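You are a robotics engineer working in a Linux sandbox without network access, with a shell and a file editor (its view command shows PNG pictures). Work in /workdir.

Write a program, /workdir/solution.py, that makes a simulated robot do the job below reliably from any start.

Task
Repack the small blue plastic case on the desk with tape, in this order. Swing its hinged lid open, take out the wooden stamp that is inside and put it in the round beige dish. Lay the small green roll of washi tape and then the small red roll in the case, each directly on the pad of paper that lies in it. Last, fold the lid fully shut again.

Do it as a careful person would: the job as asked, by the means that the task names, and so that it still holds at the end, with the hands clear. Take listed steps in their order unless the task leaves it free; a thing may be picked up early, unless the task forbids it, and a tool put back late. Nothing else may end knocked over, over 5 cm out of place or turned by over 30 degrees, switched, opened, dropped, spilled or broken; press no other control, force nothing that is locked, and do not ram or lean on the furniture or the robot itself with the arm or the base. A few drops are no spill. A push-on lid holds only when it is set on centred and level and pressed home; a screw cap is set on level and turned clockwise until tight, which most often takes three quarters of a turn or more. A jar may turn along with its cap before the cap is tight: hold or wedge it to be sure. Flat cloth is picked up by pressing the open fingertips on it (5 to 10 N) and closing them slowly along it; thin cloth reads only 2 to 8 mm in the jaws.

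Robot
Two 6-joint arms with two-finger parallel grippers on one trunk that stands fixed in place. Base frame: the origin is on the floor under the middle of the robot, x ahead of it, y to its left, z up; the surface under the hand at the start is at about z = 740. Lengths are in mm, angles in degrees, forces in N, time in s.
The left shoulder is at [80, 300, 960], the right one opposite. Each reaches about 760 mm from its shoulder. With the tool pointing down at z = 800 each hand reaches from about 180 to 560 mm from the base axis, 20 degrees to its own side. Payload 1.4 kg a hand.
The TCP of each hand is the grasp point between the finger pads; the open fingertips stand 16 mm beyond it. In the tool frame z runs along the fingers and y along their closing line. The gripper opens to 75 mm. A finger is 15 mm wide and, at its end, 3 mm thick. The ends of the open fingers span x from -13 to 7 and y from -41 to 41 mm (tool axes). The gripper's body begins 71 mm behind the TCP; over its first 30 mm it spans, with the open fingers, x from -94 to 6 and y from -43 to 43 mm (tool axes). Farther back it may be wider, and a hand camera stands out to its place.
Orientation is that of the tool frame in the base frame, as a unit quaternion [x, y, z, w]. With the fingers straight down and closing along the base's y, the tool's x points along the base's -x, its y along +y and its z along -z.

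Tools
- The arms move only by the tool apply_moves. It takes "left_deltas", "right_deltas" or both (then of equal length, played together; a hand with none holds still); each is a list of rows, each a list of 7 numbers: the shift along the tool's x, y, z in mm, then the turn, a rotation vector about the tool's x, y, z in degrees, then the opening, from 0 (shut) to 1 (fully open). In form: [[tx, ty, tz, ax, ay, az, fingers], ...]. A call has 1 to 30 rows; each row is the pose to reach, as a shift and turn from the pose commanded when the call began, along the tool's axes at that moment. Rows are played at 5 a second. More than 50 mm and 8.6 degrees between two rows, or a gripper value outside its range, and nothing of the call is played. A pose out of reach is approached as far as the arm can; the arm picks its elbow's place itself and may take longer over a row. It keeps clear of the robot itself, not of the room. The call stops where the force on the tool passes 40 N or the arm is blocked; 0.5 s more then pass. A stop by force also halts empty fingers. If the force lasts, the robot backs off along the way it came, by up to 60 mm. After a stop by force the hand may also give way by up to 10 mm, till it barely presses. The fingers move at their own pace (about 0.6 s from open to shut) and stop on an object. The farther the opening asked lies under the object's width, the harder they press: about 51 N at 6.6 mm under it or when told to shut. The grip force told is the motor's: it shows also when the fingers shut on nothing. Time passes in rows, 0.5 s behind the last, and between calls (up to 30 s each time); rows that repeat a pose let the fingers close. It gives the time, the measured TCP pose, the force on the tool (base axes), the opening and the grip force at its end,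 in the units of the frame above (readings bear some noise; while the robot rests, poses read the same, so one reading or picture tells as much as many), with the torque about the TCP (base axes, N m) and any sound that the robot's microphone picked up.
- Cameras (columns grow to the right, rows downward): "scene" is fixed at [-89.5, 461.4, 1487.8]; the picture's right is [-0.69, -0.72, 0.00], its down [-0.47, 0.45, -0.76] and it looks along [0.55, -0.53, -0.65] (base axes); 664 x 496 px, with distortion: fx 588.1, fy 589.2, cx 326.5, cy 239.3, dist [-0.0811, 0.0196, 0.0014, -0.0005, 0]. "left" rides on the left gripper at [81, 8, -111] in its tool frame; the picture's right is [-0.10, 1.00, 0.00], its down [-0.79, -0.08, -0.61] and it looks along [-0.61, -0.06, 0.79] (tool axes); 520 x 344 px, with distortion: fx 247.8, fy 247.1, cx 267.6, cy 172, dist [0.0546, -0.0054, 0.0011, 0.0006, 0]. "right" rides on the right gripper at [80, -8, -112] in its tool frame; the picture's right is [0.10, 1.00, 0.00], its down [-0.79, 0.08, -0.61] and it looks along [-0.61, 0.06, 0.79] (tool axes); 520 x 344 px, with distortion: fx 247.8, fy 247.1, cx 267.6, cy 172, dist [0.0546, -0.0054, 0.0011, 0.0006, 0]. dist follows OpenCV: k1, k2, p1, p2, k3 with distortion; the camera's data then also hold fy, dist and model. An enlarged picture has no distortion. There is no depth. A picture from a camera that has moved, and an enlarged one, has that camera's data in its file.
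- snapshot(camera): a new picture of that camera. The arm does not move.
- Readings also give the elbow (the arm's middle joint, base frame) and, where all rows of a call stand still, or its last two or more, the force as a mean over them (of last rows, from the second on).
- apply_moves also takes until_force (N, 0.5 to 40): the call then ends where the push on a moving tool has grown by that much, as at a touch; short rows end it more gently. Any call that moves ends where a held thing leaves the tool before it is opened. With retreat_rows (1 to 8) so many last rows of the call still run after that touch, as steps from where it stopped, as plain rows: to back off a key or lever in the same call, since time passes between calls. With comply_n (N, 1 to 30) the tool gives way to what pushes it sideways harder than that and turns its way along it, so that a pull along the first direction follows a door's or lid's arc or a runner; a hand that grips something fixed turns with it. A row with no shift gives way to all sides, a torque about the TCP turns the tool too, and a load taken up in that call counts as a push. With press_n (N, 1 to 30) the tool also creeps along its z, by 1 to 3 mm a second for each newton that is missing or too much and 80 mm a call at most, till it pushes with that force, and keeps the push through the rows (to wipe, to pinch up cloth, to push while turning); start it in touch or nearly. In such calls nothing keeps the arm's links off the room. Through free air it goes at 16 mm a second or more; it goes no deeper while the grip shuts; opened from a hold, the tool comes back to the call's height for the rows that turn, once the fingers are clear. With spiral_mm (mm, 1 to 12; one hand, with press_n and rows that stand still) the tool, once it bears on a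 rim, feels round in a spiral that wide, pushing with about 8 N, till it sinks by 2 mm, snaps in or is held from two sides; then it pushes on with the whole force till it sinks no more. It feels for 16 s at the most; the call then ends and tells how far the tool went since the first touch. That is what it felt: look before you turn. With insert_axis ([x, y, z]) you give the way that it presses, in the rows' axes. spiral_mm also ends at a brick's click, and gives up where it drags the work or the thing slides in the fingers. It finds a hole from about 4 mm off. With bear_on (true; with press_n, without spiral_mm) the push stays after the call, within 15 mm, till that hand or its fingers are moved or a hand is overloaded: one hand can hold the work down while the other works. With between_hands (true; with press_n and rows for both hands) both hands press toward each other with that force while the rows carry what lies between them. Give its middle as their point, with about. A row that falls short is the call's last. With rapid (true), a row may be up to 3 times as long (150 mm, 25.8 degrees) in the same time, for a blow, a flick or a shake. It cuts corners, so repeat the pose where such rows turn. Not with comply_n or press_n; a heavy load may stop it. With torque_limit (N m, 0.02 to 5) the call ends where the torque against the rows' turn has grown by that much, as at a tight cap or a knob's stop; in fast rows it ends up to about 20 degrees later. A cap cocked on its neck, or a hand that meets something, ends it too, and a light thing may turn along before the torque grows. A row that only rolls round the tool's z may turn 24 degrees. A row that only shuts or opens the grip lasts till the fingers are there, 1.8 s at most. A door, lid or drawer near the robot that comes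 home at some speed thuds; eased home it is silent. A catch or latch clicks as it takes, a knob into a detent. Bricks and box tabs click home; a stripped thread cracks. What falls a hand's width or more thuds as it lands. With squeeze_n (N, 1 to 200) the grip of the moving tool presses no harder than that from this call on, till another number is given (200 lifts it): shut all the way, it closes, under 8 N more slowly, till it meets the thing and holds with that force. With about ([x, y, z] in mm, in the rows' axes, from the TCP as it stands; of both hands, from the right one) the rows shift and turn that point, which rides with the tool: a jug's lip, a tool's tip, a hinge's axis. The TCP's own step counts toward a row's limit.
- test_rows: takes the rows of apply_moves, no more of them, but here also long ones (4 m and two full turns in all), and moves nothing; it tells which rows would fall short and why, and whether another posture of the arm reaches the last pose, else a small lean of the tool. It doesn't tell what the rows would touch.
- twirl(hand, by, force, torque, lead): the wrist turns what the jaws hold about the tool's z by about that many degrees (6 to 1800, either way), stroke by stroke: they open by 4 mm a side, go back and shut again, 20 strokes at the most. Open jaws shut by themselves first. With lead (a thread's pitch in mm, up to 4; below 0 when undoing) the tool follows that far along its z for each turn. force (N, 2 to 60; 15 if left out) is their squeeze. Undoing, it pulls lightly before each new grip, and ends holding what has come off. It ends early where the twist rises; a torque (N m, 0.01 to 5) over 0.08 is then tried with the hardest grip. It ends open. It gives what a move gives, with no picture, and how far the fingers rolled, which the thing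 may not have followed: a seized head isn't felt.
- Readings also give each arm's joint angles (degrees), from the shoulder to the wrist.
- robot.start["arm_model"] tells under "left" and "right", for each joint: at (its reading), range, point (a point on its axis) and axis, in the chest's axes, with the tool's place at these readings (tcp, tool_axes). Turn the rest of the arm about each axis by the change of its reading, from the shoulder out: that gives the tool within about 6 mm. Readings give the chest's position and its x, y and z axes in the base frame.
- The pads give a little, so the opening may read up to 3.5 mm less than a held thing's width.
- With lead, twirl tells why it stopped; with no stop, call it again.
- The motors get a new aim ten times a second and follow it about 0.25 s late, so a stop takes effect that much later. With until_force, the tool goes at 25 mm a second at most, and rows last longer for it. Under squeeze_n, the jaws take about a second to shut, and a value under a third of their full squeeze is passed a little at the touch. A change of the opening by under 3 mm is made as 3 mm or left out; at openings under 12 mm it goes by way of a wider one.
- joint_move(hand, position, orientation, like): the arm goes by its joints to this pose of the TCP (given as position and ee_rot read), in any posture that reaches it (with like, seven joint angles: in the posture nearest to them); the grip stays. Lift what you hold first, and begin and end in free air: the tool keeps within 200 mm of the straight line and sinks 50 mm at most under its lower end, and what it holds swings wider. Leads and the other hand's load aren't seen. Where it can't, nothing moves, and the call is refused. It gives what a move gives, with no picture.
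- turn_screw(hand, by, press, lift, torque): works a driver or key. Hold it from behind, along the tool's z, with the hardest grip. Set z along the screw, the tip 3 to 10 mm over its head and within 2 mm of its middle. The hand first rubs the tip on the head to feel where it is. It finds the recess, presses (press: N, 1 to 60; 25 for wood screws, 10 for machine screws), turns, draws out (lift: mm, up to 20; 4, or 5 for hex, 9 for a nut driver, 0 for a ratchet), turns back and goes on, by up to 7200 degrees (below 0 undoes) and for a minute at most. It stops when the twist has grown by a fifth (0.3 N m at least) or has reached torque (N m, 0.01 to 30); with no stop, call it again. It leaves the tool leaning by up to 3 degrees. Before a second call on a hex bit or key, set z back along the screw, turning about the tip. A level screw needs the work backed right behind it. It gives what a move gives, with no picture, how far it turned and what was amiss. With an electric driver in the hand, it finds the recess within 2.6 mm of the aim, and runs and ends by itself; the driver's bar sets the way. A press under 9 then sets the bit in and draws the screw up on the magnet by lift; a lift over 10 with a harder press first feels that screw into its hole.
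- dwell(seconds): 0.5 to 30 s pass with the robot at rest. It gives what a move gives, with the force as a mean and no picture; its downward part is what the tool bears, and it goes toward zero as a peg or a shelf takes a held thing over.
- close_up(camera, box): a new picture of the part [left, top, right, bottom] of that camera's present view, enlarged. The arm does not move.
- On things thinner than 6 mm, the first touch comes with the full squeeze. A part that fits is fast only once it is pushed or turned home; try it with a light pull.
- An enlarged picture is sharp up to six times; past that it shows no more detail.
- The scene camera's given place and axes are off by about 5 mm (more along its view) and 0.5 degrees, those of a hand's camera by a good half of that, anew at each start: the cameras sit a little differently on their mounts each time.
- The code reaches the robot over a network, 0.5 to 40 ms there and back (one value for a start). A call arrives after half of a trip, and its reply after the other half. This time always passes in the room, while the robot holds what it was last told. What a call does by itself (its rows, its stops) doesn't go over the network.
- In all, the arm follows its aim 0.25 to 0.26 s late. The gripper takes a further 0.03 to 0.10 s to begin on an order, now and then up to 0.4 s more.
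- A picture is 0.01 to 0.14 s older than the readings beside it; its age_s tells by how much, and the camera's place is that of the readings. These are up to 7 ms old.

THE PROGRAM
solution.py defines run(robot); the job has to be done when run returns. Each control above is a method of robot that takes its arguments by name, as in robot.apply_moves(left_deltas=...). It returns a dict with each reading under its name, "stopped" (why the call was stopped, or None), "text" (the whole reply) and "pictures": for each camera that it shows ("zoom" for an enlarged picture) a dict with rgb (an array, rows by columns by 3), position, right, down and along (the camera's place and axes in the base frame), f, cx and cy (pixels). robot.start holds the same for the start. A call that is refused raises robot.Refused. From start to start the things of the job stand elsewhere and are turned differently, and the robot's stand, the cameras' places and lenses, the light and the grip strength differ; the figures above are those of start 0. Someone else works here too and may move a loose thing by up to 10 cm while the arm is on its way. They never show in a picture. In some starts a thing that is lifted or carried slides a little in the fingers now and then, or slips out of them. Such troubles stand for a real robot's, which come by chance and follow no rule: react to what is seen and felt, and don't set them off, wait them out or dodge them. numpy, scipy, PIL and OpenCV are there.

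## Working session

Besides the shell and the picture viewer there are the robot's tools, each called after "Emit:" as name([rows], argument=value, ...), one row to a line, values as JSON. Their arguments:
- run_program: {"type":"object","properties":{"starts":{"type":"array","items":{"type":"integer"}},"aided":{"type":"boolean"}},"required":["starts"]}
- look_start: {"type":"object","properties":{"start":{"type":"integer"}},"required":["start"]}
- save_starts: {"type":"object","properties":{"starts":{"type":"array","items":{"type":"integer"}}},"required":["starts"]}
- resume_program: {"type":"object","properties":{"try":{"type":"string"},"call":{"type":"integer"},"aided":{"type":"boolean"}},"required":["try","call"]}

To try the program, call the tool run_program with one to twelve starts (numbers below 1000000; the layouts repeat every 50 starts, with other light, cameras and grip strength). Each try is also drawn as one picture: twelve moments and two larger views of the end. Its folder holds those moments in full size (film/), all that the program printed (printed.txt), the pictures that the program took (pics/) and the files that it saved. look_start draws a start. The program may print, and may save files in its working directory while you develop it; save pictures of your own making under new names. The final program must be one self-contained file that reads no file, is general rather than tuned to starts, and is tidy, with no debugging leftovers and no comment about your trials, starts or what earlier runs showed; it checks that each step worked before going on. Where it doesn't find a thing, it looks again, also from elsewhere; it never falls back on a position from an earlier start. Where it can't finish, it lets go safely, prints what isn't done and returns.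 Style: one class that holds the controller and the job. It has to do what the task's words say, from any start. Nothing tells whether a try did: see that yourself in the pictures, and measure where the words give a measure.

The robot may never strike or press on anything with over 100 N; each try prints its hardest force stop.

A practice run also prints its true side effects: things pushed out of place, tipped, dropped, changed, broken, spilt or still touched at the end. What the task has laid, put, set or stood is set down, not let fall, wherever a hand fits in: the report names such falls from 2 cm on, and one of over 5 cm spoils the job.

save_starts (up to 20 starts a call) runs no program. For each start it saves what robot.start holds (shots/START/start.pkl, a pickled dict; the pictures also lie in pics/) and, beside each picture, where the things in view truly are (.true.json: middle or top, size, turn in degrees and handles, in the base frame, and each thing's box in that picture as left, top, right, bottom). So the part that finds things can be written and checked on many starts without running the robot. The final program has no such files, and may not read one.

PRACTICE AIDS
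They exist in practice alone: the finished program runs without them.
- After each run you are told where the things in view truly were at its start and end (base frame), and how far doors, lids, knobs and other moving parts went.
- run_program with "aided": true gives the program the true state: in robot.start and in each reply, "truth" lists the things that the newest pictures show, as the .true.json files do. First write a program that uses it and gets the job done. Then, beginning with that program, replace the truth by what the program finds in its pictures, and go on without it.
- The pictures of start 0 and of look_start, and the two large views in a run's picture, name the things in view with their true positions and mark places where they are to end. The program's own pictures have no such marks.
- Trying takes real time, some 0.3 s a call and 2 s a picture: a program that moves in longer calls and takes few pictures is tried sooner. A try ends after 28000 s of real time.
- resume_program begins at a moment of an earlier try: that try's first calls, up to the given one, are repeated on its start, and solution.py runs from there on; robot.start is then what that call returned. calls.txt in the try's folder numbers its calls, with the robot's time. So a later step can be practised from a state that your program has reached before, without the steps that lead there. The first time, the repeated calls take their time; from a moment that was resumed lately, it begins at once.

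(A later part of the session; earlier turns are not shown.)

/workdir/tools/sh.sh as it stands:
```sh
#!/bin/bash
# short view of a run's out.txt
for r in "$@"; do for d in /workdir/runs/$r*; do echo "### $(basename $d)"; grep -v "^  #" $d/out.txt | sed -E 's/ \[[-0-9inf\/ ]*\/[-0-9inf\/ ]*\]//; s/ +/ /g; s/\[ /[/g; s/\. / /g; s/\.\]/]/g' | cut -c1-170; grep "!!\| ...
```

View /workdir/runs/039_start19/film.png

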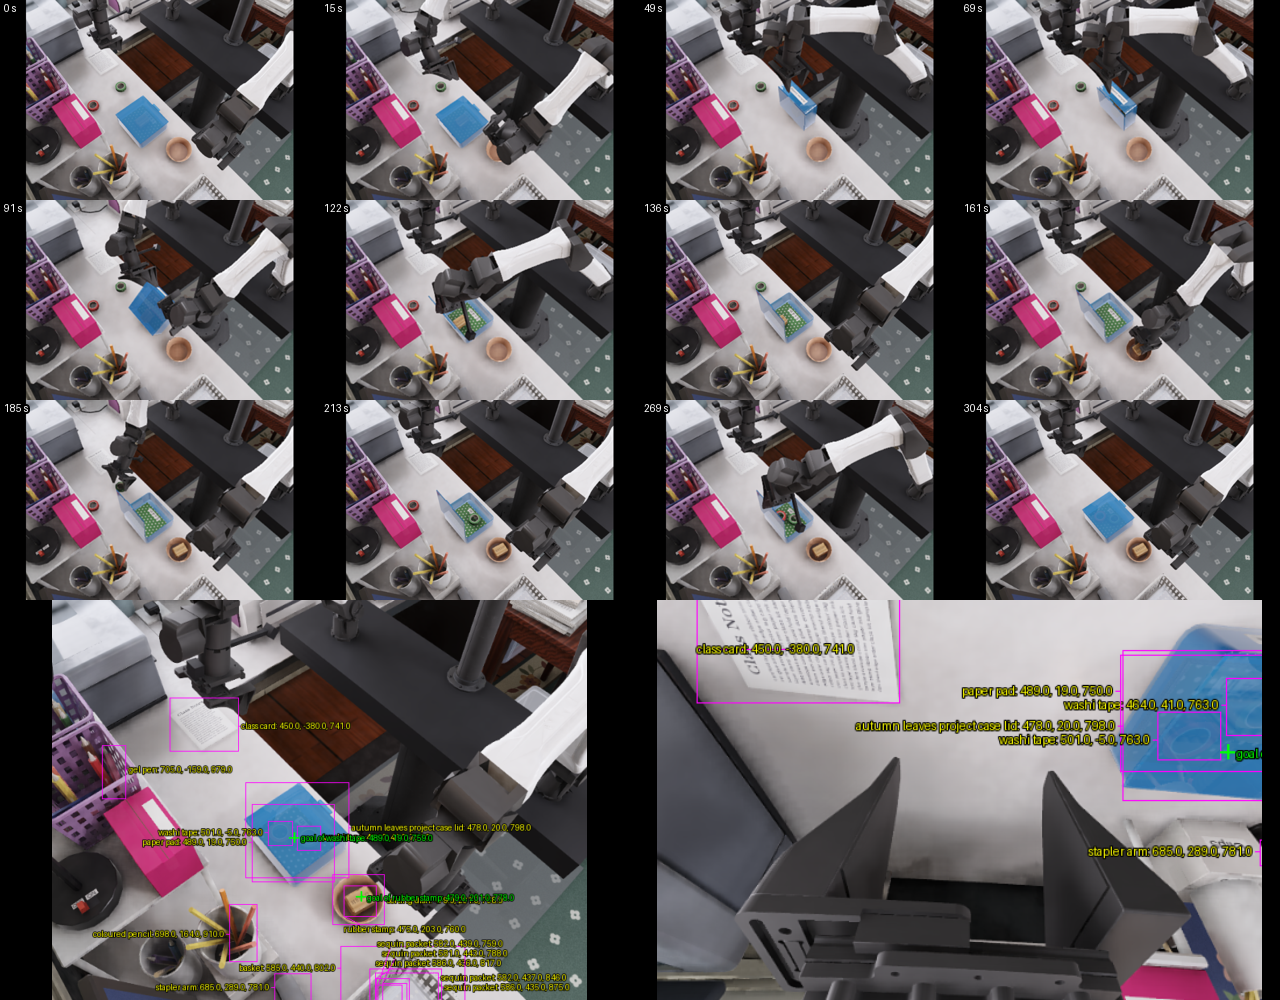

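```bash
cd /workdir; tools/sh.sh 039_start19; tools/sh.sh 039_start0 039_start7 | grep -E "###|>>>|FAIL|in_case|!!|STOP|pry"; mkdir -p keep; cp solution.py keep/sol_039.py; cp -r src keep/src_039
```

```text
### 039_start19
#3 spy case ok 0.92 [508.2 17.7 740 3 0 0 ] dpiv [-1.9 1.4 0 ] dtab [-1.7 -6.3 0 ] lid -0.0
#5 see l case ok 0.72>0.85 [524.8 16.2 740 -1 0 0 ] dpiv [14.8 -5 0 ] dtab [14.8 -2.4 0 ] lid -0.0
#7 see l case ok 0.96>0.94 [525.4 16.6 740 -0.3 0 -0 ] dpiv [15.4 -3.8 0 ] dtab [15.4 -3.1 0 ] lid -0.0
#9 see r case ok 0.83>0.86 [521.4 28 740 0.4 0 -0 ] dpiv [11.4 8.5 0 ] dtab [11.4 7.4 0 ] lid -0.0
#11 see r case ok 0.88>0.95 [520.1 30.3 740 0.9 0 -0 ] dpiv [10.1 11.5 0 ] dtab [10.1 9.2 0 ] lid -0.0
== stand_case
#13 see l case ok 0.92>0.86 [526.5 20.5 740 -0 0 -0 ] dpiv [16.5 0.5 -0 ] dtab [16.5 0.6 -0 ] lid -0.0
#14 see r case ok 0.95>0.87 [525.9 20.7 740 -0.2 0 -0 ] dpiv [15.9 0.4 -0 ] dtab [15.9 1 -0 ] lid -0.0
#20 see l case ok 0.78>0.77 [347.4 22.1 740 0.2 90.3 -0 ] dpiv [15.4 3.6 -0.2] dtab [16.1 3.6 -0.3] lid -0.0
#21 see r case ok 0.74>0.74 [347.4 22.3 740 -0.9 90.2 -0 ] dpiv [15.3 1.2 -0.2] dtab [15.7 1.2 -0.2] lid -0.0
== pry 29 2
#24 see l case ok 0.62>0.62 [347.3 22.2 740 -0.9 90.1 -0 ] dpiv [15.3 1.1 -0.2] dtab [15.6 1.1 -0.2] lid -0.0
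#26 see l case ok 0.65>0.64 [348 22.2 740 -0.7 90.2 -0 ] dpiv [16 1.6 -0.2] dtab [16.4 1.6 -0.2] lid -0.0
#38 see l case ok 0.56>0.64 [347.8 20.4 740 -1 90.2 2.6] dpiv [15.8 -0.7 -0.2] dtab [17 -0.9 -0.4] lid 2.6
== lay_case
#41 see l case ok 0.79>0.78 [347.6 20.5 740 -0.7 90.2 2.6] dpiv [15.5 0.1 -0.2] dtab [16.7 -0 -0.4] lid 2.6
#42 see r case ok 0.78>0.76 [347.1 21.4 740 -0.9 90.1 2.6] dpiv [15.1 0.3 -0.1] dtab [16.1 0.2 -0.3] lid 2.6
#49 see l case ok 0.94>0.85 [488.5 19.9 740 -1.8 -0 2.6] dpiv [16.5 -1.4 -0 ] dtab [16.7 -0.6 -0.3] lid 2.6
#50 see r case ok 0.93>0.93 [489.3 20.2 740 -1.8 -0 2.6] dpiv [17.2 -1.1 -0 ] dtab [17.5 -0.4 -0.3] lid 2.6
== raise_lid
#53 see l case ok 0.78>0.76 [488.2 20.4 740 -1.4 0 2.6] dpiv [16.1 -0.4 -0 ] dtab [16.4 -0.7 -0.3] lid 2.6
#63 see l case ok 0.90>0.78 [492.8 23.7 740 -1.6 0 90.3] dpiv [14.8 2.7 -0 ] dtab [16.6 2.7 -0 ] lid 89.5
== stow left stamp
== pick left stamp
== sight left stamp
#67 spy stamp ok 0.77 [526.8 21.8 756 9.1] d [7.8 2.8 0 ] yaw 179.0 tilt 0
#69 see l case ok 0.97>0.98 [492.8 23.7 740 -1.6 0 90.3] dpiv [14.8 2.7 -0 ] dtab [16.5 2.7 -0 ] lid 89.5
#70 see l stamp ok 0.88>0.87 [535.7 20.2 755.9 -2.9] d [16.7 1.2 -0.1] yaw 179.0 tilt 0
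#72 see l stamp ok 0.89>0.89 [536.2 21.1 756 -2.4] d [17.2 2.1 0 ] yaw 179.0 tilt 0
#74 see l stamp ok 0.90>0.88 [536.7 20.8 756 -2.3] d [17.7 1.8 -0 ] yaw 179.0 tilt 0
== sight left dish
#80 spy dish ok 0.98 [485.3 198.4 740 0 ] d [7.3 -1.6 0 ] yaw 101.0 tilt 0
#82 see l dish ok 0.80>0.82 [493.7 202.4 740 -0 ] d [15.7 2.4 -0 ] yaw 101.0 tilt 0
#84 see l dish ok 0.86>0.87 [494.6 201.5 740 -0 ] d [16.6 1.5 -0 ] yaw 101.0 tilt 0
== put left
== sight left dish
#93 see l dish ok 0.93>0.94 [494.9 202.2 740 -0 ] d [15.9 1.2 -0 ] yaw 98.0 tilt 0
== stow right green
== pick right green
== sight right green
#97 spy green ok 0.71 [474.5 -193 740 0 ] d [4.5 -6 0 ] yaw -57.0 tilt 0
#99 see r green ok 0.80>0.87 [483.4 -188.4 740 -0 ] d [13.4 -1.4 -0 ] yaw -57.0 tilt 0
#101 see r green ok 0.87>0.85 [484.5 -188.3 740 0 ] d [14.5 -1.3 -0 ] yaw -57.0 tilt 0
#103 see r green ok 0.85>0.87 [484.5 -189 740 0 ] d [14.5 -2 -0 ] yaw -57.0 tilt 0
#110 see r case ok 0.70>0.68 [493.9 23.4 740.1 -1.3 0 90.1] dpiv [15.9 2.8 0.1] dtab [17.2 2.7 0.1] lid 89.5
== put right
#119 see r case ok 0.94>0.95 [494.1 23.8 740.1 -1 0 90.2] dpiv [16.1 3.5 0.1] dtab [17.6 3.4 0.1] lid 89.5
#119 in_case green ok [478.5 44 756.1 0 ] off berth [-2.1 -5 ] d [14.5 3 0.1] yaw -49.0 tilt 0
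== stow right red
== pick right red
== sight right red
#123 spy red ok 0.82 [622.1 -183.6 740 0 ] d [4.1 -0.6 0 ] yaw -28.0 tilt 0
#125 see r red ok 0.78>0.91 [633 -180.6 740 0 ] d [15 2.4 -0 ] yaw -28.0 tilt 0
#127 see r red ok 0.93>0.92 [632.9 -180.9 740 -0 ] d [14.9 2.1 -0 ] yaw -28.0 tilt 0
#129 see r red ok 0.90>0.92 [632.6 -181.5 740 -0 ] d [14.6 1.5 -0 ] yaw -28.0 tilt 0
#137 see r case ok 0.37>0.19 [494.2 23.8 740.2 -1.2 0 90 ] dpiv [16.2 3.3 0.2] dtab [17.3 3.2 0.2] lid 89.5
== put right
#145 see r case ok 0.94>0.95 [494.4 24.4 740.2 -1.3 0 90.1] dpiv [16.4 3.8 0.2] dtab [17.6 3.7 0.2] lid 89.5
#145 in_case red ok [515.8 -0.1 756.2 0 ] off berth [-3.1 -3.9] d [14.8 4.9 0.2] yaw -48.0 tilt 0
== shut_lid
#149 see l case ok 0.95>0.99 [493.9 23.8 740.2 -1.1 0 90.4] dpiv [15.9 3.4 0.2] dtab [17.9 3.4 0.2] lid 89.5
== lower_lid left
#156 see l case ok 0.92>0.86 [495.8 24.9 740.1 -1.1 0 2.6] dpiv [16.8 4.6 0.1] dtab [17 4.3 -0.1] lid 2.6
== press_lid left
#158 see l case ok 0.82>0.83 [495.6 23.5 740.1 -1.2 0 2.6] dpiv [16.6 3 0.1] dtab [16.8 3.2 -0.1] lid 2.6
#164 see l case ok 0.89>0.85 [495.7 23.3 740.1 -1.1 0 -0 ] dpiv [16.7 2.9 0.1] dtab [16.7 2.7 0.1] lid -0.0
#165 see r case ok 0.90>0.85 [496.2 24.9 740.1 -1.2 0 -0 ] dpiv [17.2 4.4 0.1] dtab [17.3 4.6 0.1] lid -0.0
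== withdraw
>>> The case is repacked and shut.
 #161 289.6 l tcp [435.8 26.2 821.8] err [-1.3 0.2 5.9] defl 50 F [-1.8, 2.9, 14.1] w 20.0 0.2 !!heard: click
### 039_start0
== pry 29 2
#111 in_case green ok [388.5 44.6 756.2 0 ] off berth [-4.1 -4.9] d [0.5 3.6 0.2] yaw 139.0 tilt 0
#134 in_case red ok [425.1 0 756.2 0 ] off berth [-5.1 -3.8] d [-0.9 5 0.2] yaw 76.0 tilt 0
>>> The case is repacked and shut.
 #150 279.3 l tcp [348. 27. 820.4] err [-0.6 -0. 4.4] defl 42 F [-1.8, 2.1, 14.9] w 19.8 0.1 !!heard: click
### 039_start7
== pry 29 2
#111 in_case green ok [435.6 -7.8 756.1 0 ] off berth [-1.9 -3.1] d [0.6 2.2 0.1] yaw -115.0 tilt 0
#135 in_case red ok [474.7 -48.7 756.1 0 ] off berth [-3 -0.1] d [0.7 4.3 0.1] yaw 105.0 tilt 0
>>> The case is repacked and shut.
 #150 286.2 r tcp [392.8 -31.4 820.5] err [-0.8 0.7 4.7] defl 30 F [2.0, 0.1, 10.2] w 21.3 0.0 !!heard: click
```

Emit:
run_program(starts=[1,5,20,18,21,2,4,27], aided=true)

```text
start 1: the program ran to its end; ended at 319 s after 175 calls; force stops 0; side effects: none; picture: runs/040_start1/film.png
truly, at the start (base frame, mm): autumn leaves project case lid middle [459.0, 20.0, 798.0], turned to -0.0 degrees (shut 0.0, open 170.0); rubber stamp middle [460.0, 20.0, 771.0], turned -180.0 degrees; sorting dish middle [430.0, 244.0, 758.0], turned -64.0 degrees; washi tape middle [390.0, -263.0, 747.0], turned -9.0 degrees; paper pad middle [460.0, 20.0, 750.0], turned -90.0 degrees; washi tape middle [535.0, -223.0, 747.0], turned 105.0 degrees; class card middle [400.0, -380.0, 741.0], turned -180.0 degrees; sequin packet middle [536.0, 435.0, 875.0], turned 179.0 degrees; sequin packet middle [532.0, 437.0, 846.0], turned 180.0 degrees; sequin packet middle [536.0, 436.0, 817.0],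 turned 178.0 degrees; basket middle [535.0, 440.0, 802.0], turned -90.0 degrees; sequin packet middle [531.0, 443.0, 788.0], turned -179.0 degrees; sequin packet middle [532.0, 439.0, 759.0], turned -178.0 degrees; stapler arm middle [635.0, 289.0, 781.0], turned to -0.0 degrees (shut 0.0, open 9.0); stapler middle [635.0, 290.0, 756.0], turned -100.0 degrees; coloured pencil middle [648.0, 164.0, 910.0], turned -176.0 degrees
truly, at the end (base frame, mm): autumn leaves project case lid middle [453.0, 19.0, 798.0], turned to -0.0 degrees (shut 0.0, open 170.0); rubber stamp middle [424.0, 246.0, 760.0], turned 171.0 degrees; sorting dish middle [430.0, 245.0, 758.0], turned -63.0 degrees; washi tape middle [440.0, 42.0, 763.0], turned -2.0 degrees; paper pad middle [464.0, 19.0, 750.0], turned -92.0 degrees; washi tape middle [476.0, -5.0, 763.0], turned 82.0 degrees; sequin packet middle [536.0, 435.0, 875.0], turned 179.0 degrees; sequin packet middle [532.0, 437.0, 846.0], turned 180.0 degrees; class card middle [400.0, -380.0, 741.0], turned -180.0 degrees; sequin packet middle [536.0, 436.0, 817.0], turned 178.0 degrees; basket middle [535.0, 440.0, 802.0], turned -90.0 degrees; sequin packet middle [531.0, 443.0, 788.0], turned -179.0 degrees; sequin packet middle [532.0, 439.0, 759.0], turned -178.0 degrees; coloured pencil middle [648.0, 164.0, 910.0], turned -176.0 degrees; stapler arm middle [635.0, 289.0, 781.0], turned to -0.0 degrees (shut 0.0, open 9.0); gel pen middle [655.0, -159.0, 979.0], turned -31.0 degrees
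truly, parts that move: autumn leaves project case lid turns from 0 (shut) to 170 (open) degrees: -0 at the start, -0 to 104.1 on the way, -0 at the end; stapler arm turns from 0 (shut) to 9 (open) degrees: -0 at the start, -0 to -0 on the way, -0 at the end
The case is repacked and shut.

start 5: the program ran to its end; ended at 292 s after 158 calls; force stops 0; side effects: none; picture: runs/040_start5/film.png
truly, at the start (base frame, mm): autumn leaves project case lid middle [459.0, 70.0, 798.0], turned to -0.0 degrees (shut 0.0, open 170.0); rubber stamp middle [460.0, 70.0, 771.0], turned -180.0 degrees; sorting dish middle [371.0, 240.0, 758.0], turned -163.0 degrees; washi tape middle [425.0, -75.0, 747.0], turned -23.0 degrees; paper pad middle [460.0, 70.0, 750.0], turned -90.0 degrees; washi tape middle [360.0, -185.0, 747.0], turned 107.0 degrees; class card middle [400.0, -330.0, 741.0], turned -180.0 degrees; sequin packet middle [536.0, 485.0, 875.0], turned 179.0 degrees; sequin packet middle [532.0, 487.0, 846.0], turned 180.0 degrees; sequin packet middle [536.0, 486.0, 817.0], turned 178.0 degrees; basket middle [535.0, 490.0, 802.0], turned -90.0 degrees; sequin packet middle [531.0, 493.0, 788.0], turned -179.0 degrees; stapler arm middle [635.0, 339.0, 781.0], turned to -0.0 degrees (shut 0.0, open 9.0); sequin packet middle [532.0, 489.0, 759.0], turned -178.0 degrees; coloured pencil middle [648.0, 214.0, 910.0], turned -176.0 degrees; project case middle [460.0, 70.0, 768.0], turned -90.0 degrees
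truly, at the end (base frame, mm): autumn leaves project case lid middle [453.0, 72.0, 798.0], turned to -0.0 degrees (shut 0.0, open 170.0); rubber stamp middle [362.0, 245.0, 760.0], turned 171.0 degrees; sorting dish middle [368.0, 243.0, 758.0], turned -164.0 degrees; washi tape middle [439.0, 93.0, 763.0], turned -47.0 degrees; paper pad middle [464.0, 73.0, 750.0], turned -92.0 degrees; washi tape middle [474.0, 50.0, 763.0], turned 64.0 degrees; sequin packet middle [536.0, 485.0, 875.0], turned 179.0 degrees; class card middle [400.0, -330.0, 741.0], turned -180.0 degrees; sequin packet middle [532.0, 487.0, 846.0], turned 180.0 degrees; basket middle [535.0, 490.0, 802.0], turned -90.0 degrees; gel pen middle [655.0, -109.0, 979.0], turned -31.0 degrees; gel pen middle [670.0, -218.0, 1006.0], turned 180.0 degrees; coloured pencil middle [648.0, 214.0, 910.0], turned -176.0 degrees; gel pen middle [667.0, -140.0, 1006.0], turned -177.0 degrees; stapler arm middle [635.0, 339.0, 781.0], turned to -0.0 degrees (shut 0.0, open 9.0); gel pen middle [670.0, -250.0, 1006.0], turned 180.0 degrees
truly, parts that move: autumn leaves project case lid turns from 0 (shut) to 170 (open) degrees: -0 at the start, -0 to 104.5 on the way, -0 at the end; stapler arm turns from 0 (shut) to 9 (open) degrees: -0 at the start, -0 to -0 on the way, -0 at the end
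The case is repacked and shut.

start 20: the program ran to its end; ended at 297 s after 162 calls; force stops 0; side effects: none; picture: runs/040_start20/film.png
truly, at the start (base frame, mm): autumn leaves project case lid middle [509.0, 20.0, 798.0], turned to -0.0 degrees (shut 0.0, open 170.0); rubber stamp middle [510.0, 20.0, 771.0], turned -180.0 degrees; sorting dish middle [427.0, 200.0, 758.0], turned -31.0 degrees; washi tape middle [449.0, -121.0, 747.0], turned -13.0 degrees; paper pad middle [510.0, 20.0, 750.0], turned -90.0 degrees; washi tape middle [621.0, -308.0, 747.0], turned -163.0 degrees; class card middle [450.0, -380.0, 741.0], turned -180.0 degrees; sequin packet middle [586.0, 435.0, 875.0], turned 179.0 degrees; sequin packet middle [582.0, 437.0, 846.0], turned 180.0 degrees; sequin packet middle [586.0, 436.0, 817.0], turned 178.0 degrees; sequin packet middle [581.0, 443.0, 788.0], turned -179.0 degrees; basket middle [585.0, 440.0, 802.0], turned -90.0 degrees; sequin packet middle [582.0, 439.0, 759.0], turned -178.0 degrees; stapler arm middle [685.0, 289.0, 781.0], turned to -0.0 degrees (shut 0.0, open 9.0); stapler middle [685.0, 290.0, 756.0], turned -100.0 degrees; project case middle [510.0, 20.0, 768.0], turned -90.0 degrees
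truly, at the end (base frame, mm): autumn leaves project case lid middle [482.0, 23.0, 798.0], turned to -0.0 degrees (shut 0.0, open 170.0); rubber stamp middle [423.0, 202.0, 760.0], turned 160.0 degrees; sorting dish middle [427.0, 200.0, 758.0], turned -31.0 degrees; washi tape middle [465.0, 46.0, 763.0], turned -45.0 degrees; paper pad middle [493.0, 24.0, 750.0], turned -92.0 degrees; washi tape middle [504.0, -1.0, 763.0], turned -165.0 degrees; sequin packet middle [586.0, 435.0, 875.0], turned 179.0 degrees; sequin packet middle [582.0, 437.0, 846.0], turned 180.0 degrees; class card middle [450.0, -380.0, 741.0], turned -180.0 degrees; basket middle [585.0, 440.0, 802.0], turned -90.0 degrees; coloured pencil middle [698.0, 164.0, 910.0], turned -176.0 degrees; stapler arm middle [685.0, 289.0, 781.0], turned to -0.0 degrees (shut 0.0, open 9.0); coloured pencil middle [696.0, 148.0, 910.0], turned -117.0 degrees; coloured pencil middle [712.0, 170.0, 910.0], turned 124.0 degrees; gel pen middle [705.0, -159.0, 979.0], turned -31.0 degrees; gel pen middle [720.0, -268.0, 1006.0], turned 180.0 degrees
truly, parts that move: autumn leaves project case lid turns from 0 (shut) to 170 (open) degrees: -0 at the start, -0 to 102.7 on the way, -0 at the end; stapler arm turns from 0 (shut) to 9 (open) degrees: -0 at the start, -0 to -0 on the way, -0 at the end
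The case is repacked and shut.

start 18: the program ran to its end; ended at 324 s after 201 calls; force stops 0; side effects: bead dish was pushed out of place; picture: runs/040_start18/film.png
truly, at the start (base frame, mm): autumn leaves project case lid middle [459.0, 70.0, 798.0], turned to -0.0 degrees (shut 0.0, open 170.0); rubber stamp middle [460.0, 70.0, 771.0], turned -180.0 degrees; sorting dish middle [485.0, 274.0, 758.0], turned 81.0 degrees; washi tape middle [433.0, -56.0, 747.0], turned -54.0 degrees; paper pad middle [460.0, 70.0, 750.0], turned -90.0 degrees; washi tape middle [555.0, -144.0, 747.0], turned 126.0 degrees; class card middle [400.0, -330.0, 741.0], turned -180.0 degrees; sequin packet middle [536.0, 485.0, 875.0], turned 179.0 degrees; sequin packet middle [532.0, 487.0, 846.0], turned 180.0 degrees; sequin packet middle [536.0, 486.0, 817.0], turned 178.0 degrees; basket middle [535.0, 490.0, 802.0], turned -90.0 degrees; sequin packet middle [531.0, 493.0, 788.0], turned -179.0 degrees; stapler arm middle [635.0, 339.0, 781.0], turned to -0.0 degrees (shut 0.0, open 9.0); sequin packet middle [532.0, 489.0, 759.0], turned -178.0 degrees; coloured pencil middle [648.0, 214.0, 910.0], turned -176.0 degrees; coloured pencil middle [646.0, 198.0, 910.0], turned -117.0 degrees
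truly, at the end (base frame, mm): autumn leaves project case lid middle [581.0, 73.0, 863.0], turned to 114.6 degrees (shut 0.0, open 170.0); rubber stamp middle [518.0, 78.0, 771.0], turned 179.0 degrees; sorting dish middle [453.0, 81.0, 794.0], turned 37.0 degrees; washi tape middle [433.0, -56.0, 747.0], turned -54.0 degrees; paper pad middle [488.0, 74.0, 750.0], turned -91.0 degrees; washi tape middle [555.0, -144.0, 747.0], turned 126.0 degrees; class card middle [400.0, -330.0, 741.0], turned -180.0 degrees; sequin packet middle [565.0, 494.0, 875.0], turned -174.0 degrees; sequin packet middle [560.0, 496.0, 846.0], turned -173.0 degrees; sequin packet middle [565.0, 496.0, 817.0], turned -174.0 degrees; sequin packet middle [559.0, 502.0, 788.0], turned -171.0 degrees; basket middle [563.0, 500.0, 802.0], turned -83.0 degrees; gel pen middle [655.0, -109.0, 979.0], turned -32.0 degrees; coloured pencil middle [648.0, 214.0, 910.0], turned -176.0 degrees; gel pen middle [667.0, -140.0, 1006.0], turned -177.0 degrees; coloured pencil middle [646.0, 198.0, 910.0], turned -117.0 degrees
truly, parts that move: autumn leaves project case lid turns from 0 (shut) to 170 (open) degrees: -0 at the start, -0 to 114.6 on the way, 114.6 at the end; stapler arm turns from 0 (shut) to 9 (open) degrees: -0 at the start, -0 to -0 on the way, -0 at the end
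Trying to put the stamp in the dish: stopped in row 5 (left hand): the held thing left the tool; the commanded pose is now the measured one
Trying to put the stamp in the dish: stopped in row 4 (left hand): the held thing left the tool; the commanded pose is now the measured one
Trying to put the stamp in the dish: something is in the way of setting down
Trying to put the stamp in the dish: the stamp is not to be seen
Trying to put the stamp in the dish: the dish is not to be seen
Trying to put the stamp in the dish: the dish is not to be seen
Not done: put the stamp in the dish; lay the green roll in the case; lay the red roll in the case; shut the lid

start 21: the program ran to its end; ended at 121 s after 83 calls; force stops 0; side effects: gel pen tipped; gel pen tipped; coloured pencil was pushed out of place; project case was pushed out of place; gel pen was pushed out of place; gel pen was pushed out of place; picture: runs/040_start21/film.png
truly, at the start (base frame, mm): autumn leaves project case lid middle [459.0, -30.0, 798.0], turned to -0.0 degrees (shut 0.0, open 170.0); rubber stamp middle [460.0, -30.0, 771.0], turned -180.0 degrees; sorting dish middle [445.0, 192.0, 758.0], turned 19.0 degrees; washi tape middle [410.0, -317.0, 747.0], turned 44.0 degrees; paper pad middle [460.0, -30.0, 750.0], turned -90.0 degrees; washi tape middle [535.0, -160.0, 747.0], turned -89.0 degrees; sequin packet middle [536.0, 385.0, 875.0], turned 179.0 degrees; sequin packet middle [532.0, 387.0, 846.0], turned 180.0 degrees; sequin packet middle [536.0, 386.0, 817.0], turned 178.0 degrees; class card middle [400.0, -430.0, 741.0], turned -180.0 degrees; sequin packet middle [531.0, 393.0, 788.0], turned -179.0 degrees; basket middle [535.0, 390.0, 802.0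], turned -90.0 degrees; sequin packet middle [532.0, 389.0, 759.0], turned -178.0 degrees; stapler arm middle [635.0, 239.0, 781.0], turned to -0.0 degrees (shut 0.0, open 9.0); stapler middle [635.0, 240.0, 756.0], turned -100.0 degrees; gel pen middle [655.0, -209.0, 979.0], turned -31.0 degrees
truly, at the end (base frame, mm): autumn leaves project case lid middle [522.0, 36.0, 798.0], turned to -0.0 degrees (shut 0.0, open 170.0); rubber stamp middle [518.0, 39.0, 771.0], turned 127.0 degrees; sorting dish middle [445.0, 192.0, 758.0], turned 19.0 degrees; washi tape middle [410.0, -317.0, 747.0], turned 44.0 degrees; paper pad middle [518.0, 39.0, 750.0], turned -143.0 degrees; washi tape middle [535.0, -160.0, 747.0], turned -89.0 degrees; project case middle [523.0, 35.0, 768.0], turned -143.0 degrees; gem box middle [665.0, -65.0, 982.0], turned -90.0 degrees; sequin packet middle [536.0, 385.0, 875.0], turned 179.0 degrees; sequin packet middle [532.0, 387.0, 846.0], turned 180.0 degrees; sequin packet middle [536.0, 386.0, 817.0], turned 178.0 degrees; gel pen middle [689.0, -209.0, 979.0], turned -33.0 degrees; basket middle [535.0, 390.0, 802.0], turned -90.0 degrees; sequin packet middle [531.0, 393.0, 788.0], turned -179.0 degrees; gel pen middle [694.0, -192.0, 1004.0], turned -130.0 degrees; coloured pencil middle [647.0, 99.0, 910.0], turned -116.0 degrees
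truly, parts that move: autumn leaves project case lid turns from 0 (shut) to 170 (open) degrees: -0 at the start, -0 to -0 on the way, -0 at the end; stapler arm turns from 0 (shut) to 9 (open) degrees: -0 at the start, -0 to -0 on the way, -0 at the end
Trying to open the lid: a pose was out of reach
Trying to open the lid: a pose was out of reach
Trying to open the lid: a pose was out of reach
Trying to open the lid: a pose was out of reach
Trying to open the lid: a pose was out of reach
Trying to open the lid: a pose was out of reach
Trying to clear the hands: a pose was out of reach
Trying to clear the hands: a pose was out of reach
Trying to clear the hands: a pose was out of reach
Trying to clear the hands: a pose was out of reach
Trying to clear the hands: a pose was out of reach
Trying to clear the hands: a pose was out of reach
Not done: open the lid; put the stamp in the dish; lay the green roll in the case; lay the red roll in the case; shut the lid

start 2: the program ran to its end; ended at 340 s after 199 calls; force stops 0; side effects: project case was pushed out of place; picture: runs/040_start2/film.png
truly, at the start (base frame, mm): autumn leaves project case lid middle [409.0, 20.0, 798.0], turned to -0.0 degrees (shut 0.0, open 170.0); rubber stamp middle [410.0, 20.0, 771.0], turned -180.0 degrees; sorting dish middle [441.0, 186.0, 758.0], turned -174.0 degrees; washi tape middle [310.0, -273.0, 747.0], turned -173.0 degrees; paper pad middle [410.0, 20.0, 750.0], turned -90.0 degrees; washi tape middle [461.0, -116.0, 747.0], turned -127.0 degrees; sequin packet middle [486.0, 435.0, 875.0], turned 179.0 degrees; sequin packet middle [482.0, 437.0, 846.0], turned 180.0 degrees; class card middle [350.0, -380.0, 741.0], turned -180.0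 degrees; sequin packet middle [486.0, 436.0, 817.0], turned 178.0 degrees; basket middle [485.0, 440.0, 802.0], turned -90.0 degrees; sequin packet middle [481.0, 443.0, 788.0], turned -179.0 degrees; sequin packet middle [482.0, 439.0, 759.0], turned -178.0 degrees; stapler arm middle [585.0, 289.0, 781.0], turned to -0.0 degrees (shut 0.0, open 9.0); stapler middle [585.0, 290.0, 756.0], turned -100.0 degrees; coloured pencil middle [598.0, 164.0, 910.0], turned -176.0 degrees
truly, at the end (base frame, mm): autumn leaves project case lid middle [503.0, 60.0, 825.0], turned to 156.5 degrees (shut 0.0, open 170.0); rubber stamp middle [435.0, 201.0, 760.0], turned 159.0 degrees; sorting dish middle [440.0, 197.0, 758.0], turned -178.0 degrees; washi tape middle [353.0, 102.0, 763.0], turned -102.0 degrees; paper pad middle [375.0, 77.0, 750.0], turned -98.0 degrees; washi tape middle [385.0, 51.0, 763.0], turned 154.0 degrees; project case middle [365.0, 78.0, 768.0], turned -97.0 degrees; gem box middle [633.0, -19.0, 982.0], turned -101.0 degrees; coloured pencil middle [609.0, 147.0, 909.0], turned -108.0 degrees; class card middle [350.0, -380.0, 741.0], turned -180.0 degrees; gel pen middle [605.0, -159.0, 979.0], turned -33.0 degrees; coloured pencil middle [622.0, 143.0, 909.0], turned -47.0 degrees; pen cup middle [620.0, 155.0, 890.0], turned -169.0 degrees; coloured pencil middle [632.0, 151.0, 909.0], turned 18.0 degrees; gel pen middle [621.0, -155.0, 1006.0], turned -180.0 degrees; gel pen middle [648.0, -128.0, 963.0], turned 75.0 degrees
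truly, parts that move: autumn leaves project case lid turns from 0 (shut) to 170 (open) degrees: -0 at the start, -0 to 156.5 on the way, 156.5 at the end; stapler arm turns from 0 (shut) to 9 (open) degrees: -0 at the start, -0 to -0 on the way, -0 at the end
Trying to shut the lid: the case is not to be seen
Trying to shut the lid: the case is not to be seen
Trying to shut the lid: a pose was out of reach
Trying to shut the lid: a pose was out of reach
Trying to shut the lid: a pose was out of reach
Trying to shut the lid: a pose was out of reach
Trying to clear the hands: a pose was out of reach
Trying to clear the hands: a pose was out of reach
Trying to clear the hands: a pose was out of reach
Trying to clear the hands: a pose was out of reach
Trying to clear the hands: a pose was out of reach
Trying to clear the hands: a pose was out of reach
Not done: shut the lid

start 4: the program ran to its end; ended at 294 s after 159 calls; force stops 0; side effects: none; picture: runs/040_start4/film.png
truly, at the start (base frame, mm): autumn leaves project case lid middle [509.0, -30.0, 798.0], turned to -0.0 degrees (shut 0.0, open 170.0); rubber stamp middle [510.0, -30.0, 771.0], turned -180.0 degrees; sorting dish middle [519.0, 133.0, 758.0], turned -82.0 degrees; washi tape middle [473.0, -273.0, 747.0], turned 95.0 degrees; paper pad middle [510.0, -30.0, 750.0], turned -90.0 degrees; washi tape middle [569.0, -393.0, 747.0], turned -101.0 degrees; class card middle [450.0, -430.0, 741.0], turned -180.0 degrees; sequin packet middle [586.0, 385.0, 875.0], turned 179.0 degrees; sequin packet middle [582.0, 387.0, 846.0], turned 180.0 degrees; sequin packet middle [586.0, 386.0, 817.0], turned 178.0 degrees; sequin packet middle [581.0, 393.0, 788.0], turned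 -179.0 degrees; basket middle [585.0, 390.0, 802.0], turned -90.0 degrees; sequin packet middle [582.0, 389.0, 759.0], turned -178.0 degrees; stapler arm middle [685.0, 239.0, 781.0], turned to -0.0 degrees (shut 0.0, open 9.0); project case middle [510.0, -30.0, 768.0], turned -90.0 degrees; stapler middle [685.0, 240.0, 756.0], turned -100.0 degrees
truly, at the end (base frame, mm): autumn leaves project case lid middle [479.0, -33.0, 798.0], turned to -0.0 degrees (shut 0.0, open 170.0); rubber stamp middle [514.0, 133.0, 760.0], turned 161.0 degrees; sorting dish middle [517.0, 133.0, 758.0], turned -81.0 degrees; washi tape middle [466.0, -9.0, 763.0], turned 117.0 degrees; paper pad middle [490.0, -33.0, 750.0], turned -91.0 degrees; washi tape middle [502.0, -56.0, 763.0], turned -106.0 degrees; sequin packet middle [586.0, 385.0, 875.0], turned 179.0 degrees; sequin packet middle [582.0, 387.0, 846.0], turned 180.0 degrees; class card middle [450.0, -430.0, 741.0], turned -180.0 degrees; basket middle [585.0, 390.0, 802.0], turned -90.0 degrees; gel pen middle [705.0, -209.0, 979.0], turned -31.0 degrees; coloured pencil middle [698.0, 114.0, 910.0], turned -176.0 degrees; gel pen middle [720.0, -318.0, 1006.0], turned 180.0 degrees; gel pen middle [717.0, -240.0, 1006.0], turned -177.0 degrees; stapler arm middle [685.0, 239.0, 781.0], turned to -0.0 degrees (shut 0.0, open 9.0); coloured pencil middle [696.0, 98.0, 910.0], turned -117.0 degrees
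truly, parts that move: autumn leaves project case lid turns from 0 (shut) to 170 (open) degrees: -0 at the start, -0 to 102.8 on the way, -0 at the end; stapler arm turns from 0 (shut) to 9 (open) degrees: -0 at the start, -0 to -0 on the way, -0 at the end
The case is repacked and shut.

start 27: the program ran to its end; ended at 288 s after 157 calls; force stops 0; side effects: none; picture: runs/040_start27/film.png
truly, at the start (base frame, mm): autumn leaves project case lid middle [509.0, 70.0, 798.0], turned to -0.0 degrees (shut 0.0, open 170.0); rubber stamp middle [510.0, 70.0, 771.0], turned -180.0 degrees; sorting dish middle [454.0, 287.0, 758.0], turned -12.0 degrees; washi tape middle [446.0, -75.0, 747.0], turned 29.0 degrees; paper pad middle [510.0, 70.0, 750.0], turned -90.0 degrees; washi tape middle [494.0, -169.0, 747.0], turned -140.0 degrees; class card middle [450.0, -330.0, 741.0], turned -180.0 degrees; sequin packet middle [586.0, 485.0, 875.0], turned 179.0 degrees; sequin packet middle [582.0, 487.0, 846.0], turned 180.0 degrees; sequin packet middle [586.0, 486.0, 817.0], turned 178.0 degrees; basket middle [585.0, 490.0, 802.0], turned -90.0 degrees; sequin packet middle [581.0, 493.0, 788.0], turned -179.0 degrees; project case middle [510.0, 70.0, 768.0], turned -90.0 degrees; sequin packet middle [582.0, 489.0, 759.0], turned -178.0 degrees; stapler arm middle [685.0, 339.0, 781.0], turned to -0.0 degrees (shut 0.0, open 9.0); coloured pencil middle [698.0, 214.0, 910.0], turned -176.0 degrees
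truly, at the end (base frame, mm): autumn leaves project case lid middle [486.0, 71.0, 798.0], turned to -0.0 degrees (shut 0.0, open 170.0); rubber stamp middle [453.0, 288.0, 760.0], turned -180.0 degrees; sorting dish middle [458.0, 288.0, 758.0], turned -12.0 degrees; washi tape middle [468.0, 93.0, 763.0], turned -5.0 degrees; paper pad middle [497.0, 70.0, 750.0], turned -93.0 degrees; washi tape middle [510.0, 48.0, 763.0], turned -172.0 degrees; sequin packet middle [586.0, 485.0, 875.0], turned 179.0 degrees; sequin packet middle [582.0, 487.0, 846.0], turned 180.0 degrees; class card middle [450.0, -330.0, 741.0], turned -180.0 degrees; sequin packet middle [586.0, 486.0, 817.0], turned 178.0 degrees; basket middle [585.0, 490.0, 802.0], turned -90.0 degrees; coloured pencil middle [698.0, 214.0, 910.0], turned -176.0 degrees; stapler arm middle [685.0, 339.0, 781.0], turned to -0.0 degrees (shut 0.0, open 9.0); coloured pencil middle [696.0, 198.0, 910.0], turned -117.0 degrees; coloured pencil middle [712.0, 220.0, 910.0], turned 124.0 degrees; gel pen middle [705.0, -109.0, 979.0], turned -31.0 degrees
truly, parts that move: autumn leaves project case lid turns from 0 (shut) to 170 (open) degrees: -0 at the start, -0 to 104 on the way, -0 at the end; stapler arm turns from 0 (shut) to 9 (open) degrees: -0 at the start, -0 to -0 on the way, -0 at the end
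The case is repacked and shut.
```

```bash
cd /workdir; sed -E 's/ \[[-0-9inf\/ ]*\/[-0-9inf\/ ]*\]//; s/ +/ /g; s/\[ /[/g; s/\. / /g; s/\.\]/]/g' runs/040_start21/out.txt | cut -c1-260 | head -48
```

```text
#3 spy case ok 0.67 [476.7 -35 740 -0.1 0 0 ] dpiv [16.7 -5.1 0 ] dtab [16.7 -4.8 0 ] lid -0.0
 #4 3.5 l tcp [363.5 19.5 873.5] err [-1.7 -2.5 -1 ] defl 3 F [-3.6, 3.9, 0.2] w 75.0 0.1
#5 see l case ok 0.66>0.85 [483.4 -33.7 740 -1 0 -0 ] dpiv [23.4 -4.9 0 ] dtab [23.5 -2.3 0 ] lid -0.0
 #6 7.3 l tcp [413.6 103.1 861.5] err [-0.7 -0.8 0.2] defl 3 F [-4.3, 0.0, 1.2] w 75.0 0.1
#7 see l case ok 0.92>0.94 [485.4 -37.7 740 -1.1 0 -0 ] dpiv [25.4 -9.1 0 ] dtab [25.4 -6.2 0 ] lid -0.0
 #8 10.8 r tcp [369.1 -91.7 874.1] err [-3.7 0.6 -0.4] defl 3 F [-2.1, -1.8, 0.4] w 75.0 0.0
#9 see r case ok 0.80>0.84 [503.6 -15.9 740 1.5 0 2.6] dpiv [43.6 15.9 0 ] dtab [43.9 12.1 6.7] lid -0.0
 #10 14.9 r tcp [435.4 -154.7 860.9] err [0.1 -0.7 -0.4] defl 2 F [-5.0, 1.1, 0.2] w 75.0 0.1
#11 see r case ok 0.95>0.96 [459.1 -25.1 740 1.7 -0 -0 ] dpiv [-0.9 7.1 0 ] dtab [-0.8 2.6 0 ] lid -0.0
== stand_case
 #12 17.3 l tcp [380.7 80.5 858.5] err [0.2 -1.8 1.7] defl 2 F [3.7, 0.5, -1.1] w 75.0 0.0
 #12 17.3 r tcp [386 -139.2 856.3] err [-1.1 -2.1 -0.5] defl 5 F [4.4, -0.6, -1.5] w 75.0 0.1
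#13 see l case ok 0.87>0.85 [500.5 -21.5 740 1.1 -0 -0 ] dpiv [40.5 9.9 -0 ] dtab [40.6 7.1 -0 ] lid -0.0
#14 see r case ok 0.93>0.94 [451 -24.5 740 1.5 -0 -0 ] dpiv [-9 7.3 0 ] dtab [-9 3.5 0 ] lid -0.0
 #15 21.4 l tcp [395.9 48 800.6] err [-2.6 0.1 -0.7] defl 5 F [-0.5, 1.0, 2.1] w 75.0 0.0
 #15 21.4 r tcp [400.8 -99.8 799.9] err [-1.5 -0.2 -1.3] defl 5 F [0.3, -1.2, 2.0] w 75.0 0.0
 #16 22.3 l tcp [399.3 47.9 800.5] err [0.8 -0 -0.8] defl 3 F [-2.6, 0.6, 0.9] w 75.0 0.1
 #17 23.4 l tcp [399.6 39.7 799.8] err [0.8 0.8 -1.5] defl 3 F [-0.2, 1.5, 0.5] w 75.0 0.1
 #17 23.4 r tcp [396.8 -92.3 799.3] err [-5.2 -1.8 -1.9] defl 4 F [0.0, -1.7, -0.8] w 75.0 0.0
 #18 25.1 l tcp [397.8 10 820.6] err [-0.9 -28.9 19.4] defl 5 F [-1.1, 0.8, 0.1] w 75.0 0.1
 #18 25.1 r tcp [390.3 -66 814.1] err [-11.7 24.6 12.9] defl 4 F [-0.6, -1.6, 0.5] w 75.0 0.0
 #19 31.5 l tcp [389.3 13.3 909.1] err [-5 -25.8 16.7] defl 3 F [-3.2, 0.3, 0.4] w 75.0 0.1
 #19 31.5 r tcp [388.7 -64.6 910.4] err [-5.7 25.8 18 ] defl 5 F [-5.7, 0.9, 0.5] w 75.0 0.0
 #20 34.4 l tcp [388 84.7 913.1] err [0.2 0.6 0.3] defl 2 F [4.0, -1.7, -0.4] w 75.0 0.1
 #20 34.4 r tcp [387.2 -134.9 912.8] err [-0.6 0.5 0 ] defl 3 F [4.8, -0.7, -0.1] w 75.0 0.0
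#21 see l case ok 0.80>0.79 [517.4 3.9 740 -9.2 -0 -0 ] dpiv [41.4 12.4 -0 ] dtab [41.3 9 -0 ] lid -0.0
#22 see r case ok 0.97>0.97 [474 -4.8 740 -8.3 -0 -0 ] dpiv [-1.7 4.9 -0 ] dtab [-2.2 -0.9 -0 ] lid -0.0
== stand_case
 #23 38.3 l tcp [416.4 114.1 855.8] err [1.2 -0.6 -1 ] defl 1 F [-2.0, -0.4, 0.1] w 75.0 0.0
 #23 38.3 r tcp [382.1 -102.2 853.4] err [-1.5 0.4 -3.4] defl 3 F [1.6, -0.7, 1.0] w 75.0 0.1
#24 see l case ok 0.86>0.84 [516.5 3 740 -8.8 -0 -0 ] dpiv [40.7 12 -0 ] dtab [40.4 7.7 -0 ] lid -0.0
#25 see r case ok 0.93>0.94 [468 -1.5 740 -10 -0 -0 ] dpiv [-8.1 6.1 0 ] dtab [-7.9 4.7 0 ] lid -0.0
 #26 42.5 l tcp [432 81.2 800.2] err [1.2 1.2 -1.1] defl 7 F [0.9, 0.6, 1.8] w 75.0 0.1
 #26 42.5 r tcp [402.4 -67 800 ] err [-2.9 -1.7 -1.2] defl 5 F [-0.2, -0.9, 2.1] w 75.0 0.1
 #27 43.4 r tcp [403.6 -65.9 799 ] err [-1.7 -0.6 -2.3] defl 3 F [-3.1, -1.1, 0.9] w 75.0 0.0
 #28 44.4 r tcp [406.1 -65.2 800.9] err [0.7 0.2 -0.4] defl 7 F [1.0, 0.3, -3.4] w 75.0 0.0
 #29 45.5 l tcp [428.5 70.8 799.3] err [-0.8 -0.3 -1.9] defl 5 F [0.2, -0.2, 0.8] w 75.0 0.1
 #29 45.5 r tcp [408 -57.9 800.1] err [1.1 -1.4 -1.1] defl 3 F [-3.5, -1.5, 2.8] w 75.0 0.0
 #30 47.2 l tcp [408.7 44 812 ] err [-20.6 -27.1 10.8] defl 3 F [-3.9, 0.4, 2.9] w 75.0 0.0
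 #30 47.2 r tcp [406.4 -32.7 815.6] err [-0.5 23.8 14.4] defl 15 F [-3.6, -1.1, -1.0] w 75.0 0.0
 #32 54.9 l tcp [391 44.9 907.5] err [-3.3 -26 15 ] defl 2 F [-4.9, 0.5, 0.4] w 75.0 0.0
 #32 54.9 r tcp [388.3 -33.1 909.2] err [-6.1 25.5 16.7] defl 4 F [-4.8, 0.2, -0.1] w 75.0 0.0
 #33 57.9 l tcp [387.9 117.4 911.7] err [0.1 1.5 -1.1] defl 2 F [3.0, -1.3, -0.5] w 75.0 0.1
 #33 57.9 r tcp [386.5 -102.9 912 ] err [-1.3 0.7 -0.7] defl 3 F [3.6, 0.6, -0.5] w 75.0 0.1
#34 see l case ok 0.82>0.82 [541.4 30.6 740 -21.1 0 -0 ] dpiv [43.6 14.7 -0 ] dtab [42.5 10 -0 ] lid -0.0
#35 see r case ok 0.96>0.96 [493.4 20.5 740 -21.6 -0 -0 ] dpiv [-4.6 4 -0 ] dtab [-5.2 0.5 -0 ] lid -0.0
== stand_case
 #36 61.9 l tcp [466.3 148.1 860.4] err [2.5 -2.2 3.6] defl 8 F [2.5, -0.5, 0.6] w 75.0 0.1
```

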